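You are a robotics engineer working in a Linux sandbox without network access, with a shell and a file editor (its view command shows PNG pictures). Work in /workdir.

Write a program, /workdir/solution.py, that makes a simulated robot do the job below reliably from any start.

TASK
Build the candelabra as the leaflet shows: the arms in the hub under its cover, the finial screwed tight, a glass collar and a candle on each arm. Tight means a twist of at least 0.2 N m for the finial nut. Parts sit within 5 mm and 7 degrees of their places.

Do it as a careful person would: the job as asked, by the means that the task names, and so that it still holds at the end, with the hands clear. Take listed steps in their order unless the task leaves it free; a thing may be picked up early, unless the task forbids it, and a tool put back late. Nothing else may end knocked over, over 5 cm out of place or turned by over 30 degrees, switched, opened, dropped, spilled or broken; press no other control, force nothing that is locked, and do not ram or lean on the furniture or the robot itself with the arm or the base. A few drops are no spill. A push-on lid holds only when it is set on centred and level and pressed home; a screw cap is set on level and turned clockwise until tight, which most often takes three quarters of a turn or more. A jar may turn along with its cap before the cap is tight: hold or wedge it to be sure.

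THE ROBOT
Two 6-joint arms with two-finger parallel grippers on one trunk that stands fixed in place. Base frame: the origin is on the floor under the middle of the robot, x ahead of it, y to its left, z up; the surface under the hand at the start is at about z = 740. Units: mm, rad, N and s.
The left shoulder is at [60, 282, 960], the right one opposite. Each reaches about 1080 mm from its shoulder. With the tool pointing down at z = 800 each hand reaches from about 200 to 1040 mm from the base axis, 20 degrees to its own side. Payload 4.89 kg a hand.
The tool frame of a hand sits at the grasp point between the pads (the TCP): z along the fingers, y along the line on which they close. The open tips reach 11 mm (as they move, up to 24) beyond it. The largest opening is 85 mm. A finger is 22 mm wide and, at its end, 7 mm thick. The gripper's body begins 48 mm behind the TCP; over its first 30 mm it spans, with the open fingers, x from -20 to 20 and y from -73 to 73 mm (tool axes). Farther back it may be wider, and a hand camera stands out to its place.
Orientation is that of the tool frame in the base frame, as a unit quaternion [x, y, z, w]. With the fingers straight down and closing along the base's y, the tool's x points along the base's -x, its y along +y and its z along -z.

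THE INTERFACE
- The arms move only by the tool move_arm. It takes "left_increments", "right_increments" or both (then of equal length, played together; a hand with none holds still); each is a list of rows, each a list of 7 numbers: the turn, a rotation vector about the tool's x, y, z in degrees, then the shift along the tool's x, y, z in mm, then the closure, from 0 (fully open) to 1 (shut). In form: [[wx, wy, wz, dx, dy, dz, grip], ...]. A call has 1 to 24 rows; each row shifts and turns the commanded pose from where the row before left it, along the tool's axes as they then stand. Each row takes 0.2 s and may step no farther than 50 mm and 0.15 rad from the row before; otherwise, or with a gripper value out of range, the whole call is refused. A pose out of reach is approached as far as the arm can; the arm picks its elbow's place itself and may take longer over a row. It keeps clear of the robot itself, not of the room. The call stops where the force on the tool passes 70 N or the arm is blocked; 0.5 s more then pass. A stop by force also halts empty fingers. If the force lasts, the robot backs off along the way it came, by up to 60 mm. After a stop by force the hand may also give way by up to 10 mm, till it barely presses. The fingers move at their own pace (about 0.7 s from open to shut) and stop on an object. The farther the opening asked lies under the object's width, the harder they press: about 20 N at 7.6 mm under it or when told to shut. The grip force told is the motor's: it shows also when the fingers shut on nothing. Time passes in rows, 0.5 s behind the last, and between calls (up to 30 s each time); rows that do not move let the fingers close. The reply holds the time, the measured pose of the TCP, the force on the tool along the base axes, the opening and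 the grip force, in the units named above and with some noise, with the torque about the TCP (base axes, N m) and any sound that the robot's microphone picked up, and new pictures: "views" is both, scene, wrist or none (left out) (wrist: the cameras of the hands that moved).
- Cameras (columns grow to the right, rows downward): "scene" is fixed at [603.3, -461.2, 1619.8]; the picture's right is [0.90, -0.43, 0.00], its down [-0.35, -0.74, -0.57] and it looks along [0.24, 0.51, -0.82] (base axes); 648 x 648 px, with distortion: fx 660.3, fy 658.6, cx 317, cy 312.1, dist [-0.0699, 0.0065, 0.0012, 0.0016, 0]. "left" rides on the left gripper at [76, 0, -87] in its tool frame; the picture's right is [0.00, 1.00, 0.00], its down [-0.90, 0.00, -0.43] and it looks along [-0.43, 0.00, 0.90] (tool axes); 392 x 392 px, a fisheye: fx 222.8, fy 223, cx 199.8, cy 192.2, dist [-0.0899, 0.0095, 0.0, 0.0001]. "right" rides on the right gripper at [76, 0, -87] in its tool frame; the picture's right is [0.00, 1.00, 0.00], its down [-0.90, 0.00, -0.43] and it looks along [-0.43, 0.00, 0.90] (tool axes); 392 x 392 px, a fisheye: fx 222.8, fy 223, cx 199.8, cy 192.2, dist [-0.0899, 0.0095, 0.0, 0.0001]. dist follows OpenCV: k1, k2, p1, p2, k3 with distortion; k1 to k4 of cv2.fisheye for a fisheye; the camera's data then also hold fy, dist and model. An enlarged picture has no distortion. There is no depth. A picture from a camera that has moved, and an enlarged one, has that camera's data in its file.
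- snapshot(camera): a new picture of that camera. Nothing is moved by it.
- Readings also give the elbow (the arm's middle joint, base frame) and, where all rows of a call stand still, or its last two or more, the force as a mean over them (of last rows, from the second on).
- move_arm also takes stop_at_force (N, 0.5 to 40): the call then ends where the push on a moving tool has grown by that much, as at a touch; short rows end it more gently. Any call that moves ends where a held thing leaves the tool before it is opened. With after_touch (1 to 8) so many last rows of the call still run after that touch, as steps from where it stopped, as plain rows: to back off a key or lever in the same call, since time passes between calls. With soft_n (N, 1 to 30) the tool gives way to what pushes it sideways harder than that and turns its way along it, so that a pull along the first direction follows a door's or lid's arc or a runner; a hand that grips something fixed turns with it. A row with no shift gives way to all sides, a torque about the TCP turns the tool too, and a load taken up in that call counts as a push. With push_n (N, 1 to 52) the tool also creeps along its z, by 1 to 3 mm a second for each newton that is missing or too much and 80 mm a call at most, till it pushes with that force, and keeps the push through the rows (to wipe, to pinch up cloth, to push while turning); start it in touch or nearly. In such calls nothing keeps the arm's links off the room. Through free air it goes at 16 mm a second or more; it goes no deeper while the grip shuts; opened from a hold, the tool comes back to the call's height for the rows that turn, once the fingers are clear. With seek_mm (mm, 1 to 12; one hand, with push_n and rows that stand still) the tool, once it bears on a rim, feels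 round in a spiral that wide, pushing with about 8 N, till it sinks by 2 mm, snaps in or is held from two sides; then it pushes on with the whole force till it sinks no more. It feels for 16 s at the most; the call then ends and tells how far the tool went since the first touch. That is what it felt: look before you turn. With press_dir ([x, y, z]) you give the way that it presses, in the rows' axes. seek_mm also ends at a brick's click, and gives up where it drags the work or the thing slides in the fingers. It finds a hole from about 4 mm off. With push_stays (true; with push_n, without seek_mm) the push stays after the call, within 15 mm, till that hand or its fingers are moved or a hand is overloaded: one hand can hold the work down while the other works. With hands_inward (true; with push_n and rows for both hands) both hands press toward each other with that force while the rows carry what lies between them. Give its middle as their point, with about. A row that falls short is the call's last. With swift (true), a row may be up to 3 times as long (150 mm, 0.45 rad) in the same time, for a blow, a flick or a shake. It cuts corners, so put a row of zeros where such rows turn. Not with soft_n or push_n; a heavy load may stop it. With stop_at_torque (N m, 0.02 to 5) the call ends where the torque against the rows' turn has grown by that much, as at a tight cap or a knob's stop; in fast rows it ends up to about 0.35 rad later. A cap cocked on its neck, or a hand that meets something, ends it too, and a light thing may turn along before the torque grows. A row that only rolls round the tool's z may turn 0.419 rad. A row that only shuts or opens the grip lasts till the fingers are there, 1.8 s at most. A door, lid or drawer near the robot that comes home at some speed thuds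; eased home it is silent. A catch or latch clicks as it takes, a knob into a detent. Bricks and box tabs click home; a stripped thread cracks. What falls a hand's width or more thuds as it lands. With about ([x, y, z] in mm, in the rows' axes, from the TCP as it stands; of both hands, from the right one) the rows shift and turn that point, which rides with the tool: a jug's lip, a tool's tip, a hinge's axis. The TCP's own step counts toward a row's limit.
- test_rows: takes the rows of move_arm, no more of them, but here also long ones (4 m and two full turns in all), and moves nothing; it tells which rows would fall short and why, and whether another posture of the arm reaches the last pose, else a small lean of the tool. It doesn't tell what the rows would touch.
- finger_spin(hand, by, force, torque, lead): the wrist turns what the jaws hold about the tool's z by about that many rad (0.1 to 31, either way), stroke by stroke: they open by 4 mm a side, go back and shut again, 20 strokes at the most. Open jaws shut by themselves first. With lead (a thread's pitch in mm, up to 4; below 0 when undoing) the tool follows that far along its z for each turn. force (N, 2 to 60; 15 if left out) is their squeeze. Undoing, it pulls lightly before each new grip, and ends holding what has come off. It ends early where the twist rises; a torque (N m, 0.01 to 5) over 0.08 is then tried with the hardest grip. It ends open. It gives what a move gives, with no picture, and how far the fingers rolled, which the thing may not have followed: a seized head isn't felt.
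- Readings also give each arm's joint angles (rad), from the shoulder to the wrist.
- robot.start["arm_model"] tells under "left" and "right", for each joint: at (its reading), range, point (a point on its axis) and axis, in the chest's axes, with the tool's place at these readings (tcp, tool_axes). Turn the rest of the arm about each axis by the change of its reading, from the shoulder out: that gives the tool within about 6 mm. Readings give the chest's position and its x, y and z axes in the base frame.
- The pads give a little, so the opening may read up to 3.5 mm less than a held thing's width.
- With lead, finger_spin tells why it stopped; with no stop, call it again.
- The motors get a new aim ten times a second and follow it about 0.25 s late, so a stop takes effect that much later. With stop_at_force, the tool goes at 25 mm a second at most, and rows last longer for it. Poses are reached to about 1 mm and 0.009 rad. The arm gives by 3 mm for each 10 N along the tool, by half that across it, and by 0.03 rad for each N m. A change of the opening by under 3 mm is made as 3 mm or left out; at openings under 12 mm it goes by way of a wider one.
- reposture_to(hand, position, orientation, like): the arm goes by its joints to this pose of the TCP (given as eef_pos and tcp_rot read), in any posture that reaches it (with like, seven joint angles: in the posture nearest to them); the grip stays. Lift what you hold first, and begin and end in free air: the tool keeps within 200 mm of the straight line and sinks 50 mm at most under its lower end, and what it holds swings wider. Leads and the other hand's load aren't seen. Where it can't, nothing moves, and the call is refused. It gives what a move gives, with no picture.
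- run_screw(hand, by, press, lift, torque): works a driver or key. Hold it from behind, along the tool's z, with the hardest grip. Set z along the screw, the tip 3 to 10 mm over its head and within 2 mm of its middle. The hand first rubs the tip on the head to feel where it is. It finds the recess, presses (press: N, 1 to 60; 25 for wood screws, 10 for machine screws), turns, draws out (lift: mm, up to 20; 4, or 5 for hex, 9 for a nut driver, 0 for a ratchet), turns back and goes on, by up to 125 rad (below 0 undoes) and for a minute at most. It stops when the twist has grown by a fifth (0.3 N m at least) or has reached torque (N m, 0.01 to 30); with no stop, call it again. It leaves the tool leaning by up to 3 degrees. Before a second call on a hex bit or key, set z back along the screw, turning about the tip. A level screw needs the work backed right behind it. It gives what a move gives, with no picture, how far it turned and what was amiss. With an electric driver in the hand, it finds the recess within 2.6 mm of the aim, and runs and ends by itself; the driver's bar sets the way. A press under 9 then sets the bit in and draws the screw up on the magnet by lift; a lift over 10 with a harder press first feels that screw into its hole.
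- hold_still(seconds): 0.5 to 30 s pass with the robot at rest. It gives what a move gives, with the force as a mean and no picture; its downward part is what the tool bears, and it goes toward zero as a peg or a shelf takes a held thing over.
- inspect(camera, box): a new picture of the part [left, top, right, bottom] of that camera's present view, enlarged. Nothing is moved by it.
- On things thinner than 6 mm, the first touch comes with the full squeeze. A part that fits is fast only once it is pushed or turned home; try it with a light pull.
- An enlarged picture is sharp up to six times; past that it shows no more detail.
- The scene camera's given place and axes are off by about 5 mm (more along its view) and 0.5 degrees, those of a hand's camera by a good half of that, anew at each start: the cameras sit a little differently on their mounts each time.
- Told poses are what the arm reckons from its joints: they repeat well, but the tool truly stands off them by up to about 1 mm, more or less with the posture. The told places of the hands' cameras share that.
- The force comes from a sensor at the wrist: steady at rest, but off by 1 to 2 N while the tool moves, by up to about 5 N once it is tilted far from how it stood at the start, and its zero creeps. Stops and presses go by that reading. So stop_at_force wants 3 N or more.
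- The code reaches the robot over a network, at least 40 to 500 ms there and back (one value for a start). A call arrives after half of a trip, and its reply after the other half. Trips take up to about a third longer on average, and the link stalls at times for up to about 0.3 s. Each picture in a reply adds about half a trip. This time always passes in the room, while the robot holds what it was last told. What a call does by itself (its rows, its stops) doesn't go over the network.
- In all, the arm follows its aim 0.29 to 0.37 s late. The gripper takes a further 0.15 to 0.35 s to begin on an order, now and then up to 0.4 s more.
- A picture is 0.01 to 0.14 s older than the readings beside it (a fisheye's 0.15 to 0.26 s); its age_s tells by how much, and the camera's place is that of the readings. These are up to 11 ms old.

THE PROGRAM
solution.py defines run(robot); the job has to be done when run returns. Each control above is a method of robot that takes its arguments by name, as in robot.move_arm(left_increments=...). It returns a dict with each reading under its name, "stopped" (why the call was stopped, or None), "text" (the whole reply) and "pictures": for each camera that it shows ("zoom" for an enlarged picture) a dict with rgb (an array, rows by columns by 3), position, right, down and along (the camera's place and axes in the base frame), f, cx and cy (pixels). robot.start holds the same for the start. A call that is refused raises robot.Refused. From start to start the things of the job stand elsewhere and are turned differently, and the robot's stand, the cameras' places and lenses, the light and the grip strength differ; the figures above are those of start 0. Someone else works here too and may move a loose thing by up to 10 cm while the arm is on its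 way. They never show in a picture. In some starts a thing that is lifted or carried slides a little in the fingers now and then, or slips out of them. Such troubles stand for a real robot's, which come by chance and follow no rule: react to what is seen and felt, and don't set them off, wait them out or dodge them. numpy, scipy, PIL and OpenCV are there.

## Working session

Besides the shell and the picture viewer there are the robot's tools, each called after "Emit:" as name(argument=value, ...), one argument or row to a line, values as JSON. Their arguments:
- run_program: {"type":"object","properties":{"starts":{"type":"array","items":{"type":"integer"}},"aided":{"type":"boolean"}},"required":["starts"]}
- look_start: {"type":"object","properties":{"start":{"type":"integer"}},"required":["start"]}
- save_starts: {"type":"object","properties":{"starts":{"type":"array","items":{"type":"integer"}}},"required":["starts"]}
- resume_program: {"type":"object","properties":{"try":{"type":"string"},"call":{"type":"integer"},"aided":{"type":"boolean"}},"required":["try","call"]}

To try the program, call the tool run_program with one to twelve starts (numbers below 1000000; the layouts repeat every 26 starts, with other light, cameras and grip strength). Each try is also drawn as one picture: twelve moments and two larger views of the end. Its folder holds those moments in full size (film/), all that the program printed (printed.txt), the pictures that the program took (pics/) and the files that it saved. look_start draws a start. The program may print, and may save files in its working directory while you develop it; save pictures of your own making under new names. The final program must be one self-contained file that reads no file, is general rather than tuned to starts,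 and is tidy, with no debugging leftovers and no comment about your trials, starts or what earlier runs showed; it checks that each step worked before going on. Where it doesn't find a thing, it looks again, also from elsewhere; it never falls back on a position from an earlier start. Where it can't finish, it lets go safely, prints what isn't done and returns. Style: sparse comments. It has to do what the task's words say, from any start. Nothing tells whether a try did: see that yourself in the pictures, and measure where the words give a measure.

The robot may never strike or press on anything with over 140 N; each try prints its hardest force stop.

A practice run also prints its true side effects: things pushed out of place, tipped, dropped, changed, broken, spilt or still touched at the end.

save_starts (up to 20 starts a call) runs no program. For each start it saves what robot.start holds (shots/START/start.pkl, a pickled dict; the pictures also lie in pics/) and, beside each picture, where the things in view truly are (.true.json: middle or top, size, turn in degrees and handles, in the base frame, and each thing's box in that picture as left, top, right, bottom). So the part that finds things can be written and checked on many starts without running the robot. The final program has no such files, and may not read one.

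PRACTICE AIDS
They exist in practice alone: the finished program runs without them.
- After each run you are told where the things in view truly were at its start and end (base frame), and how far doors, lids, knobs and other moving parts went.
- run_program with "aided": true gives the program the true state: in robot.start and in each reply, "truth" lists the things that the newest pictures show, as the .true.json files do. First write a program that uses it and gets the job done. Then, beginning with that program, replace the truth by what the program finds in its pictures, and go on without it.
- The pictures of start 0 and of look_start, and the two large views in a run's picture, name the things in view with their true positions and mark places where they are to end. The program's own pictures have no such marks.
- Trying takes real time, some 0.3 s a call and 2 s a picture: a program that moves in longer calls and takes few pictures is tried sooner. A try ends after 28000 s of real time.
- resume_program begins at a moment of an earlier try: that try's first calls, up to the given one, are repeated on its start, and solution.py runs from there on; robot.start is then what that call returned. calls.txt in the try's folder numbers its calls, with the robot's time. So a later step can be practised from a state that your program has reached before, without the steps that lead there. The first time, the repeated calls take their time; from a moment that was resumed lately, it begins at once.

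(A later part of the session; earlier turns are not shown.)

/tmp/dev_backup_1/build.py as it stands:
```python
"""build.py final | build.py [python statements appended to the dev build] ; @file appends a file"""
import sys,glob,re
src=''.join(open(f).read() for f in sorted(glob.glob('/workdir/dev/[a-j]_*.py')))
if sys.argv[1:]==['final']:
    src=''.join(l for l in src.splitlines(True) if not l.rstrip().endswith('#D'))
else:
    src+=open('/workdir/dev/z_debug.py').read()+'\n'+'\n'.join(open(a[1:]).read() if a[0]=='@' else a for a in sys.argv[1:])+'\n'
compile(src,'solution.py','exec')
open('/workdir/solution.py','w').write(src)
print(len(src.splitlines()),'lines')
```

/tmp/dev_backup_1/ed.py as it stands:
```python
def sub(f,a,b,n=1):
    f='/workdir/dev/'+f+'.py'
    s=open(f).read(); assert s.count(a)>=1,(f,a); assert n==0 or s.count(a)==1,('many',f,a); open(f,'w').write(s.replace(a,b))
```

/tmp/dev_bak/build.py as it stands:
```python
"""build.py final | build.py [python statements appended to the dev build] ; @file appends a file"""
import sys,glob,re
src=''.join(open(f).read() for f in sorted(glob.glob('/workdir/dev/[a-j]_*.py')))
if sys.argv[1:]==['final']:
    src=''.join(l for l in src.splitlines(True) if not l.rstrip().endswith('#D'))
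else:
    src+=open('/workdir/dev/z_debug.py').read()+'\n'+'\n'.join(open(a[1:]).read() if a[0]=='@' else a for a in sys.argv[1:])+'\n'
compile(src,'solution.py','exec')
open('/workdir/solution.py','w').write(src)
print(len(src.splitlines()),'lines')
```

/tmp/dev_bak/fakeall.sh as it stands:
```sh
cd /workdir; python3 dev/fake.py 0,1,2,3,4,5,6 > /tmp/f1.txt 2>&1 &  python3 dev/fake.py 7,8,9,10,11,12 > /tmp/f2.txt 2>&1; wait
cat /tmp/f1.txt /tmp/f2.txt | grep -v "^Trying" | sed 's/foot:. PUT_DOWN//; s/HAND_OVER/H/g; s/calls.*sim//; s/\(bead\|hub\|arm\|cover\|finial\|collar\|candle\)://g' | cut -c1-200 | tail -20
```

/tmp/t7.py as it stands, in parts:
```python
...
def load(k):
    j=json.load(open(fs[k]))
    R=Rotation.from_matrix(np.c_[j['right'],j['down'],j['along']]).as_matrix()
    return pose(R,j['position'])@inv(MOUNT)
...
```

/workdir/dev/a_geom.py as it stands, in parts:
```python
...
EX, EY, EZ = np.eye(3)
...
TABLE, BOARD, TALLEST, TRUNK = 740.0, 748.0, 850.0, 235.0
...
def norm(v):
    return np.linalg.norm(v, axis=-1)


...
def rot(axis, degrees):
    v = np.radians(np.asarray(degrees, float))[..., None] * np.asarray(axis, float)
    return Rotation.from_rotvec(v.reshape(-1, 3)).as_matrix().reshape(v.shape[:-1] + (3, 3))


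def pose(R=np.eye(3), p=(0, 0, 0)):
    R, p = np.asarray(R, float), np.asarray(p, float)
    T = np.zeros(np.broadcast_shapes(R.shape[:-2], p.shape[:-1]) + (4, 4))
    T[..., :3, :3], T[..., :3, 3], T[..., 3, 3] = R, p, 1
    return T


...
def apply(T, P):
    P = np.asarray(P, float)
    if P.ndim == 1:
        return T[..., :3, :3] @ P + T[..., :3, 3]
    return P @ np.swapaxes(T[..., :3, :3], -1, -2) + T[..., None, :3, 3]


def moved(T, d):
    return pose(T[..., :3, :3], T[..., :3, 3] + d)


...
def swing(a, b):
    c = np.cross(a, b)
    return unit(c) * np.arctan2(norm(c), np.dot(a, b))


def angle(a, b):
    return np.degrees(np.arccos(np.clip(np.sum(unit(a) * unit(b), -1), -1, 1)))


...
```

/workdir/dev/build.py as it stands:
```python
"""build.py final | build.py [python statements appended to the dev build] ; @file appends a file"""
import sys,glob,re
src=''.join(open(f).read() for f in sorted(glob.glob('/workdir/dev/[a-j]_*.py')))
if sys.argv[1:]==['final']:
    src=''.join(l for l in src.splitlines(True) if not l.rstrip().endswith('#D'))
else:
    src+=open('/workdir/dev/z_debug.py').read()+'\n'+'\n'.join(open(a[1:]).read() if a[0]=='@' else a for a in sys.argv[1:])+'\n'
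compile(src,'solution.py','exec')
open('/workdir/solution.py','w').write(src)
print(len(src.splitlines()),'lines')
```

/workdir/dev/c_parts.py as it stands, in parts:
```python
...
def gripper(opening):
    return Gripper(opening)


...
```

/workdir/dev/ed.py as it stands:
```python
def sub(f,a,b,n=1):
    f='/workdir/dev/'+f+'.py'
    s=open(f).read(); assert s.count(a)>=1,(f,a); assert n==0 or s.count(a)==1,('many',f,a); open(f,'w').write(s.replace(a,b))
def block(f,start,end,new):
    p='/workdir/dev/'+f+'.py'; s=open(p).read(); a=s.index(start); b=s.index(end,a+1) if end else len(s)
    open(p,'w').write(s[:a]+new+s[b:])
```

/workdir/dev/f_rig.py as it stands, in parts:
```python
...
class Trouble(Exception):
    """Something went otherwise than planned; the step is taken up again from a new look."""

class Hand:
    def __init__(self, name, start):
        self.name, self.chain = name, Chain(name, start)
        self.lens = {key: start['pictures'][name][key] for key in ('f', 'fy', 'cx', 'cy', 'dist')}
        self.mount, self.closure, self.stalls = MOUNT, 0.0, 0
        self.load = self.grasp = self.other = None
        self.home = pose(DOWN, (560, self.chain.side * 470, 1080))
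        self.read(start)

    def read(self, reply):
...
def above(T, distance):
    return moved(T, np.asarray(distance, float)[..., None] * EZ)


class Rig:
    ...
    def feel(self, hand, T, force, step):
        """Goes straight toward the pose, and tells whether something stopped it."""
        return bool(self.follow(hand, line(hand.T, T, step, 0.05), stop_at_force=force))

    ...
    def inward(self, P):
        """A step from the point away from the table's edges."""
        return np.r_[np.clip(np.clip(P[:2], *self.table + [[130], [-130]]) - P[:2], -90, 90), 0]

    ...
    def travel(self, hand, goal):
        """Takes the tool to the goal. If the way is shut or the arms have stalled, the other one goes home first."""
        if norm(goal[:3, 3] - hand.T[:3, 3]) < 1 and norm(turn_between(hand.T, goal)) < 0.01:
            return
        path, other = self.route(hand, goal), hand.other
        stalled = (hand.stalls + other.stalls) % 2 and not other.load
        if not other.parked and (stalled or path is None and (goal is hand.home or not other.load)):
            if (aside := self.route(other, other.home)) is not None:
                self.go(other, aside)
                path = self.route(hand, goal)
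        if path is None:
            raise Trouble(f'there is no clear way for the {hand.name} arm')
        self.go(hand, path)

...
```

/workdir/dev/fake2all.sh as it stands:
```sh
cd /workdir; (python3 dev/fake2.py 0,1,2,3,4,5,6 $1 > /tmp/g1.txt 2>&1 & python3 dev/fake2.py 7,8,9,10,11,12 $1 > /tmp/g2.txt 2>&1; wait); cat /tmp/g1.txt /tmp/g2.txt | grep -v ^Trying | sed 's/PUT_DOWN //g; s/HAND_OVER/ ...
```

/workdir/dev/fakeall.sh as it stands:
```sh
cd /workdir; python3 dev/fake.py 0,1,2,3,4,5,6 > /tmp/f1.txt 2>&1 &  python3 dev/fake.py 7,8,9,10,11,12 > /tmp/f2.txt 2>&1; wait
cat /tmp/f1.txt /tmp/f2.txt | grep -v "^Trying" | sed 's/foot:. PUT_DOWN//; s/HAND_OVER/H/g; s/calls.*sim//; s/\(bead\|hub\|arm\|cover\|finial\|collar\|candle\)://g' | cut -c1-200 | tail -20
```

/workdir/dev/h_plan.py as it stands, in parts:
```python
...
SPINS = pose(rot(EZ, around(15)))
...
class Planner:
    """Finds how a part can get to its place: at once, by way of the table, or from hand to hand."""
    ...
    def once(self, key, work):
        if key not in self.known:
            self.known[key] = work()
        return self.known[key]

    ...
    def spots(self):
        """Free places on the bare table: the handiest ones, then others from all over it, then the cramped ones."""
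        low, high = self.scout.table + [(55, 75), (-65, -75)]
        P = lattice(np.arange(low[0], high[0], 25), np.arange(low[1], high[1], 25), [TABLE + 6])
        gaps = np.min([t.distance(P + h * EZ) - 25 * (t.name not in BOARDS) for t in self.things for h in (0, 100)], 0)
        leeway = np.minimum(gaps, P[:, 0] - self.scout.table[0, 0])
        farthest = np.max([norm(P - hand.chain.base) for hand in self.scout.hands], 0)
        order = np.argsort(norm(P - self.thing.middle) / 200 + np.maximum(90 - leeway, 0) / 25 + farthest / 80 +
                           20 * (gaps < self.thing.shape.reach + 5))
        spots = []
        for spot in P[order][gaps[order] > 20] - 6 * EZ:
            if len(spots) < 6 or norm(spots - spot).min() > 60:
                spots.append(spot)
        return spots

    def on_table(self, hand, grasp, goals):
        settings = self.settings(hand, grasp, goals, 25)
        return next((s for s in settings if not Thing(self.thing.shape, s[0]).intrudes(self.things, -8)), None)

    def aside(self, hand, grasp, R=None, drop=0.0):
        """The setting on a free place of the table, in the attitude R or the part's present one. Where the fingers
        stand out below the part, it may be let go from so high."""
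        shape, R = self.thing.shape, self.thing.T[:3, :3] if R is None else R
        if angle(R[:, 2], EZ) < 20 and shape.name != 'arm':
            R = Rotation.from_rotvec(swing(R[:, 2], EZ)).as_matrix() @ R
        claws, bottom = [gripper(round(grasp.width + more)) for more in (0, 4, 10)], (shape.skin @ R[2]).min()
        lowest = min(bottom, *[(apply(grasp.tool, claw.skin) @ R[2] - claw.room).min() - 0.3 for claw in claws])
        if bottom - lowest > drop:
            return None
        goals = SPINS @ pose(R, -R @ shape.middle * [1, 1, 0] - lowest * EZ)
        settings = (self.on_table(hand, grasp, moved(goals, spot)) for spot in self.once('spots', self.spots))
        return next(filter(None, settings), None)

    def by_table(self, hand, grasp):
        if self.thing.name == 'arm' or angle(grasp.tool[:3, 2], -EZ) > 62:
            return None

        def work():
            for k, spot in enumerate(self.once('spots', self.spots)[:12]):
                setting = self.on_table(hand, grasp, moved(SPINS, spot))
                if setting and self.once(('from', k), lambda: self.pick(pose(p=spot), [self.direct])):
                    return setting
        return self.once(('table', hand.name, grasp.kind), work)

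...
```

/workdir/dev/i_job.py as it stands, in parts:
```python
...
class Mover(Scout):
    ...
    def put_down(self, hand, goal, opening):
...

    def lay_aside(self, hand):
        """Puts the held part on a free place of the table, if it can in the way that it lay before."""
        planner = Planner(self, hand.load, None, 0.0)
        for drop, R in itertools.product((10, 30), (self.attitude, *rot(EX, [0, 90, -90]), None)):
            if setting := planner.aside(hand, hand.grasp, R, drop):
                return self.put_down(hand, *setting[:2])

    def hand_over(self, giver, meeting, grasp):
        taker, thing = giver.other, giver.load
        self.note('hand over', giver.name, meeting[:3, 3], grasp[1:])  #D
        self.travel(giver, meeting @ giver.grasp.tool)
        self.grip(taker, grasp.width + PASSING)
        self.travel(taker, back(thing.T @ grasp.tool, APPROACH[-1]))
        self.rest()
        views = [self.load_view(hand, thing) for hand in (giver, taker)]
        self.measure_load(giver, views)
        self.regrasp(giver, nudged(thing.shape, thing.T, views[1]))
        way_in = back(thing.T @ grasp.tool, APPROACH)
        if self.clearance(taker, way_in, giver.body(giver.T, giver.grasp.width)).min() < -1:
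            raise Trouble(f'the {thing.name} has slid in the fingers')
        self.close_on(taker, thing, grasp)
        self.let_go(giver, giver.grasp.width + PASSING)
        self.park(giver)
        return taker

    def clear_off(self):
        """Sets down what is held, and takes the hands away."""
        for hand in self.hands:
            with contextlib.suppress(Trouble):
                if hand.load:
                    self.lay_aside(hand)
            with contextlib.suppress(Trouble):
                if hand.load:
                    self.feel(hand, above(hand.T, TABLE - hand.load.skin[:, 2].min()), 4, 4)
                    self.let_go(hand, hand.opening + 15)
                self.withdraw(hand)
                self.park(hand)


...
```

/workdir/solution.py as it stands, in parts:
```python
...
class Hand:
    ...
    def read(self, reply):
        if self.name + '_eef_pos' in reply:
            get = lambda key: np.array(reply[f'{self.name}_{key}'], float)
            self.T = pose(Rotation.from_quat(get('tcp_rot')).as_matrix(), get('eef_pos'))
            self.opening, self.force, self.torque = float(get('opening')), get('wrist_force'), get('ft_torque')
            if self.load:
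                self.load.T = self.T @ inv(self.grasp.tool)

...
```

```bash
cd /workdir && python3 - <<'E'
import sys; sys.path.insert(0,'dev')
from ed import *
sub('h_plan','''        low, high = self.scout.table + [(55, 75), (-65, -75)]
''','''        reach = self.thing.shape.reach
        low, high = self.scout.table + [(reach + 35, reach + 35), (-65, -reach - 35)]
''')
sub('h_plan','''        leeway = np.minimum(gaps, P[:, 0] - self.scout.table[0, 0])
''','')
sub('h_plan','''        order = np.argsort(norm(P - self.thing.middle) / 200 + np.maximum(90 - leeway, 0) / 25 + farthest / 80 +
                           20 * (gaps < self.thing.shape.reach + 5))
        spots = []
''','''        cost = norm(P - self.thing.middle) / 200 + np.maximum(90 - gaps, 0) / 25 + farthest / 80
        order, spots = np.argsort(cost + 20 * (gaps < reach + 5)), []
''')
block('h_plan','    def aside(self','    def by_table(','''    def asides(self, hand, grasp, R, drop):
        """Settings on free places of the table in the attitude R. Fingers may stand out below the part by the drop."""
        shape = self.thing.shape
        if angle(R[:, 2], EZ) < 20 and shape.name != 'arm':
            R = Rotation.from_rotvec(swing(R[:, 2], EZ)).as_matrix() @ R
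        claws, bottom = [gripper(round(grasp.width + more)) for more in (0, 4, 10)], (shape.skin @ R[2]).min()
        lowest = min(bottom, *[(apply(grasp.tool, claw.skin) @ R[2] - claw.room).min() - 0.3 for claw in claws])
        goals = SPINS @ pose(R, -R @ shape.middle * [1, 1, 0] - lowest * EZ)
        for spot in self.once('spots', self.spots) if bottom - lowest <= drop else ():
            if setting := self.on_table(hand, grasp, moved(goals, spot)):
                yield setting

    def aside(self, hand, grasp):
        return next(self.asides(hand, grasp, self.thing.T[:3, :3], 3), None)

''')
block('i_job','    def lay_aside(self','    def hand_over(','''    def lay_aside(self, hand):
        """Puts the held part on a free place of the table, if it can in the way that it lay before."""
        planner, attitudes = Planner(self, hand.load, None, 0.0), (self.attitude, *rot(EX, [0, 90, -90]))
        ways = itertools.product((10, 30), (*attitudes, hand.load.T[:3, :3]))
        settings = (setting for drop, R in ways for setting in planner.asides(hand, hand.grasp, R, drop))
        for goal, opening, _ in itertools.islice(settings, 9):
            with contextlib.suppress(NoWay):
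                return self.put_down(hand, goal, opening)

''')
sub('f_rig','''class Hand:
''','''class NoWay(Trouble):
    """No clear way to a goal was found, and the arm has not set out."""


class Hand:
''')
sub('f_rig',"raise Trouble(f'there is no clear way","raise NoWay(f'there is no clear way")
sub('i_job','''                if hand.load:
                    self.feel(hand, above(hand.T, TABLE''','''                if hand.load:
                    self.feel(hand, moved(hand.T, self.inward(hand.load.middle)), 4, 10)
                    self.feel(hand, above(hand.T, TABLE''')
sub('i_job','planner, attitudes = Planner(self, hand.load, None, 0.0), (self.attitude, *rot(EX, [0, 90, -90]))','planner = Planner(self, hand.load, None, 0.0)')
sub('i_job','(*attitudes, hand.load.T[:3, :3]))','(self.attitude, *rot(EX, [0, 90, -90]), hand.load.T[:3, :3]))')
E
sh dev/fake2all.sh 3; sh dev/fakeall.sh; cat dev/mc.py
```

```text
0 ok 14 32s  1395 foot:l low17 l l l l l l H r H l H l H r H r l r H l l l r l r r r l r r r r
1 ok 14 28s  1289 foot:l low18 l l l l l l l H r H l H l H r l r H l r r r l r r l l r r l l
2 ok 14 33s  1399 foot:l low20 l H l l l l l H r H l H r H l H r l r H r l l r l r r r l r l r l
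3 ok 14 24s  1354 foot:l low17 l l l l l l H r H l H l H r H l r r H l l l r r r r r l r l r r
4 ok 14 29s  1381 foot:l low20 l l l l l H l H r H l H l H l H r r r H l l l r l r r r l r l r l
5 ok 14 39s  1407 foot:r low17 l H l l r l H l H l H r H l H l H r l r H l r r r r l l r r r l r r 
6 ok 14 24s  1347 foot:l low21 l r l l l l l r H l H l H l r r H l l l r r r r r l r l l r
7 ok 14 28s  1290 foot:l low20 l l l l l l l l H l H l H r l r H l r r r r l l r r r r r r
8 ok 14 30s  1326 foot:l low16 l l l l l l H r H r H l H r H r r r H r r r l r r r r r r r r r
9 ok 14 28s  1344 foot:l low21 l r l l l l l H r H l H r H r r r H l r l r l r r r r l r r r
10 ok 14 29s  1315 foot:l low18 l l l l l l l H r H l H l H r l r H l r l r l r r r l r l r l
11 ok 14 29s  1280 foot:l low16 l l l l l l l r H l H l H r l r H l l l r l r l r l r r r r
12 ok 14 30s  1345 foot:l low20 l l l r l l H l H l H r H r H r r r H r r r l r r r r l r l r r
0 ok 14 16s  680 foot:l low17 PUT_DOWN l l l l H l H r r H l r r r r r
1 ok 14 21s  710 foot:l low18 PUT_DOWN l l l l l H r r H r r r l r r
2 ok 14 28s  752 foot:l low20 PUT_DOWN l H l l l H l H r r H l r r r r r
3 ok 14 24s  712 foot:l low17 PUT_DOWN l l l l H l H l r H l r r r r r
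4 ok 14 24s  761 foot:l low20 PUT_DOWN l l l H l H l H r r H l r r r r r
5 ok 14 31s  774 foot:r low17 PUT_DOWN l H l l H l H l H r r H r r r r r r
6 ok 14 16s  661 foot:l low21 PUT_DOWN l l l l l l r H l r r r r l
7 ok 14 16s  632 foot:l low20 PUT_DOWN l l l l l r r H r r r r r r
8 ok 14 41s  737 foot:l low16 PUT_DOWN l l l l H l H r r H r r r r r r
9 ok 14 19s  665 foot:l low21 PUT_DOWN l l l l l H r r H r r r r r r
10 ok 14 24s  665 foot:l low18 PUT_DOWN l l l l l H r r H r r r r r r
11 ok 14 21s  656 foot:l low16 PUT_DOWN l l l l l r r H l r r r r r
12 ok 14 21s  715 foot:l low20 PUT_DOWN l l l l H l H r r H r r r r r r
"""how often a part at rest anywhere gets a plan: mc.py name count [seed]"""
exec(open('/workdir/dev/env.py').read())
Rig.note=lambda *a:None
@functools.lru_cache(None)
def stages(name):
    out=[]
    for f in sorted(glob.glob('/workdir/runs/03[01]*/state_*.pkl')):
        s=pickle.load(open(f,'rb'))
        if s['tag']=='step' and len(s['built'])<14 and ORDER[len(s['built'])]==name: out.append(s)
    return out
LIES={'candle':[rot(EX,90.4)],'arm':[rot(EY,-5)@rot(EX,r) for r in (85.3,-85.3)]*2+[rot(EY,-7)@rot(EX,r) for r in (102,-102,117,-117)],
      'finial':[rot(EX,a) for a in (0,90,112,129)],'collar':[rot(EX,a) for a in (0,0,15,180,166)],'cover':[rot(EX,a) for a in (0,15,180,166)],
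      'hub':[rot(EX,a) for a in (0,10,90,158)],'bead':[rot(EX,a) for a in (0,40,74,104,140,180)]}
FAR=os.environ.get('FAR')
def scene(name,rng):
    while True:
        S=stages(name); b=builder(S[rng.integers(len(S))]); t=b.loose(name)[0]
        R=rot(EZ,rng.uniform(0,360))@LIES[name][rng.integers(len(LIES[name]))]
        xy=t.middle[:2]+(b.built[0].middle-t.middle)[:2]*rng.uniform(0,.5)**2*2+rng.normal(0,40,2)
        if FAR: xy=np.array([rng.uniform(1000,1110),rng.uniform(-450,650)])
        if not (b.table[0]+25<xy).all() or xy[1]>b.table[1,1]-25: continue
        low=((t.shape.skin-t.shape.middle)@R[2]).min()
        for g in (TABLE,BOARD):
            t.T=pose(R,np.r_[xy,g-low]-R@t.shape.middle)
            if min(o.distance(t.skin).min() for o in b.others(t))>-0.5: return b,t
def outcome(b,t):
    for k,d in enumerate(DEMANDS):
        if p:=b.plan(t,[d]): return f'plan{k}',p
    near=[o for o in t.near(b.others(*b.built),110) if o.name in ORDER]
    for o in sorted(near,key=lambda o:o.distance(t.skin).min()):
        o.lost=True
        if b.plan(t,DEMANDS[1:2]): return 'way',None
    for o in near: o.lost=False
    for gap,lean in DEMANDS[2:]:
        P=Planner(b,t,None,gap)
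        if p:=P.pick(t.T,[P.aside],(),lean): return 'aside',p
    return 'NONE',None
if __name__=='__main__' and sys.argv[2:]:
    for name in sys.argv[1].split(','):
        rng=np.random.default_rng(int((sys.argv[3:] or [0])[0])); res=collections.Counter(); t0=time.time()
        for k in range(int(sys.argv[2])):
            b,t=scene(name,rng); r,p=outcome(b,t); res[r+(f'w{p[1].width}b{p[1].kind[0] if name=="candle" else ""}' if p and name in LONG else '')]+=1
            if r=='NONE' or FAR: print(' ',r,name,k,t.middle.round(),'tilt',angle(t.T[:3,2],EZ).round(),'z-heading',heading(t.T[:3,2]).round(),'x-heading',heading(t.T[:3,0]).round(),
                                sorted([(round(o.distance(t.skin[t.skin[:,2]>BOARD+3]).min()),o.name) for o in b.others(t)])[:2],flush=True)
        print(name,dict(res),f'{time.time()-t0:.0f}s',flush=True)
```

```bash
cd /workdir && python3 dev/build.py final && wc -l solution.py && awk 'length>120' solution.py | head && python3 -c "import ast;ast.parse(open('solution.py').read())" && diff <(cat dev/final_037.txt) solution.py | head -300
```

```text
2225 lines
2225 solution.py
129a130
>         """Points along the links. The upper arm runs as far aside of the forearm as the hand does."""
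132c133,135
<         return between(np.eye(5), [0, 0.3, 0.5, 0.68, 0.85, 1, 1.5, 2, 2.5, 3, 4]) @ joints
---
>         upper = np.array([(0.6, -1, 1, 0, 0), (0.8, -1, 1, 0, 0), (1, -1, 1, 0, 0), (1, -0.5, 0.5, 0, 0)])
>         lower = between(np.eye(5), [0, 0.3, 0.5, 0.68, 0.85, 1, 1.5, 2, 2.5, 3, 4])
>         return self.base + np.r_[upper, lower] @ (joints - self.base)
1074a1078,1081
> class NoWay(Trouble):
>     """No clear way to a goal was found, and the arm has not set out."""
> 
> 
1095a1103,1106
>     @property
>     def parked(self):
>         return norm(self.T[:3, 3] - self.home[:3, 3]) < 10
> 
1246a1258
>         """Takes the tool to the goal. If the way is shut or the arms have stalled, the other one goes home first."""
1249,1252c1261,1265
<         path = self.route(hand, goal)
<         if path is None and (goal is hand.home or not hand.other.load):
<             if (aside := self.route(hand.other, hand.other.home)) is not None:
<                 self.go(hand.other, aside)
---
>         path, other = self.route(hand, goal), hand.other
>         stalled = (hand.stalls + other.stalls) % 2 and not other.load
>         if not other.parked and (stalled or path is None and (goal is hand.home or not other.load)):
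>             if (aside := self.route(other, other.home)) is not None:
>                 self.go(other, aside)
1255c1268
<             raise Trouble(f'there is no clear way for the {hand.name} arm')
---
>             raise NoWay(f'there is no clear way for the {hand.name} arm')
1259c1272
<         if norm(hand.T[:3, 3] - hand.home[:3, 3]) > 10:
---
>         if not hand.parked:
1647c1660,1661
<                 if self.thing.shape.distance(apply(back(grasp.tool, APPROACH), gripper(round(opening)).skin)).min() > 1:
---
>                 fingers = apply(back(grasp.tool, APPROACH), gripper(round(opening)).skin)
>                 if not self.place or self.thing.shape.distance(fingers).min() > 1:
1659,1660c1673,1676
<         """Free places on the bare table, the nearest to the middle and to the part first."""
<         P = lattice(np.arange(self.scout.table[0, 0] + 55, 900, 25), np.arange(-300, 500, 25), [TABLE + 6])
---
>         """Free places on the bare table: the handiest ones, then others from all over it, then the cramped ones."""
>         reach = self.thing.shape.reach
>         low, high = self.scout.table + [(reach + 35, reach + 35), (-65, -reach - 35)]
>         P = lattice(np.arange(low[0], high[0], 25), np.arange(low[1], high[1], 25), [TABLE + 6])
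1663,1668c1679,1692
<         order = np.argsort(norm(P - self.thing.middle) / 200 + np.maximum(90 - gaps, 0) / 25 + farthest / 80)
<         return list(P[order][gaps[order] > self.thing.shape.reach + 5][:10] - 6 * EZ)
< 
<     def aside(self, hand, grasp, R=None):
<         """The setting on a free place of the table, in the attitude R or the part's present one."""
<         shape, R = self.thing.shape, self.thing.T[:3, :3] if R is None else R
---
>         cost = norm(P - self.thing.middle) / 200 + np.maximum(90 - gaps, 0) / 25 + farthest / 80
>         order, spots = np.argsort(cost + 20 * (gaps < reach + 5)), []
>         for spot in P[order][gaps[order] > 20] - 6 * EZ:
>             if len(spots) < 6 or norm(spots - spot).min() > 60:
>                 spots.append(spot)
>         return spots
> 
>     def on_table(self, hand, grasp, goals):
>         settings = self.settings(hand, grasp, goals, 25)
>         return next((s for s in settings if not Thing(self.thing.shape, s[0]).intrudes(self.things, -8)), None)
> 
>     def asides(self, hand, grasp, R, drop):
>         """Settings on free places of the table in the attitude R. Fingers may stand out below the part by the drop."""
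>         shape = self.thing.shape
1671,1673c1695,1703
<         goals = SPINS @ pose(R, -R @ shape.middle - ((shape.skin - shape.middle) @ R[2]).min() * EZ)
<         spots = self.once('spots', self.spots)
<         return next((setting for spot in spots for setting in self.settings(hand, grasp, moved(goals, spot), 25)), None)
---
>         claws, bottom = [gripper(round(grasp.width + more)) for more in (0, 4, 10)], (shape.skin @ R[2]).min()
>         lowest = min(bottom, *[(apply(grasp.tool, claw.skin) @ R[2] - claw.room).min() - 0.3 for claw in claws])
>         goals = SPINS @ pose(R, -R @ shape.middle * [1, 1, 0] - lowest * EZ)
>         for spot in self.once('spots', self.spots) if bottom - lowest <= drop else ():
>             if setting := self.on_table(hand, grasp, moved(goals, spot)):
>                 yield setting
> 
>     def aside(self, hand, grasp):
>         return next(self.asides(hand, grasp, self.thing.T[:3, :3], 3), None)
1680,1681c1710,1711
<             for k, spot in enumerate(self.once('spots', self.spots)):
<                 setting = next(self.settings(hand, grasp, moved(SPINS, spot), 25), None)
---
>             for k, spot in enumerate(self.once('spots', self.spots)[:12]):
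>                 setting = self.on_table(hand, grasp, moved(SPINS, spot))
1844,1846c1874,1878
<         for R in (self.attitude, *rot(EX, [0, 90, -90]), None):
<             if setting := planner.aside(hand, hand.grasp, R):
<                 return self.put_down(hand, *setting[:2])
---
>         ways = itertools.product((10, 30), (self.attitude, *rot(EX, [0, 90, -90]), hand.load.T[:3, :3]))
>         settings = (setting for drop, R in ways for setting in planner.asides(hand, hand.grasp, R, drop))
>         for goal, opening, _ in itertools.islice(settings, 9):
>             with contextlib.suppress(NoWay):
>                 return self.put_down(hand, goal, opening)
1872a1905
>                     self.feel(hand, moved(hand.T, self.inward(hand.load.middle)), 4, 10)
```

```bash
cd /workdir && cp solution.py dev/final_039.txt
```

```text
(no output)
```

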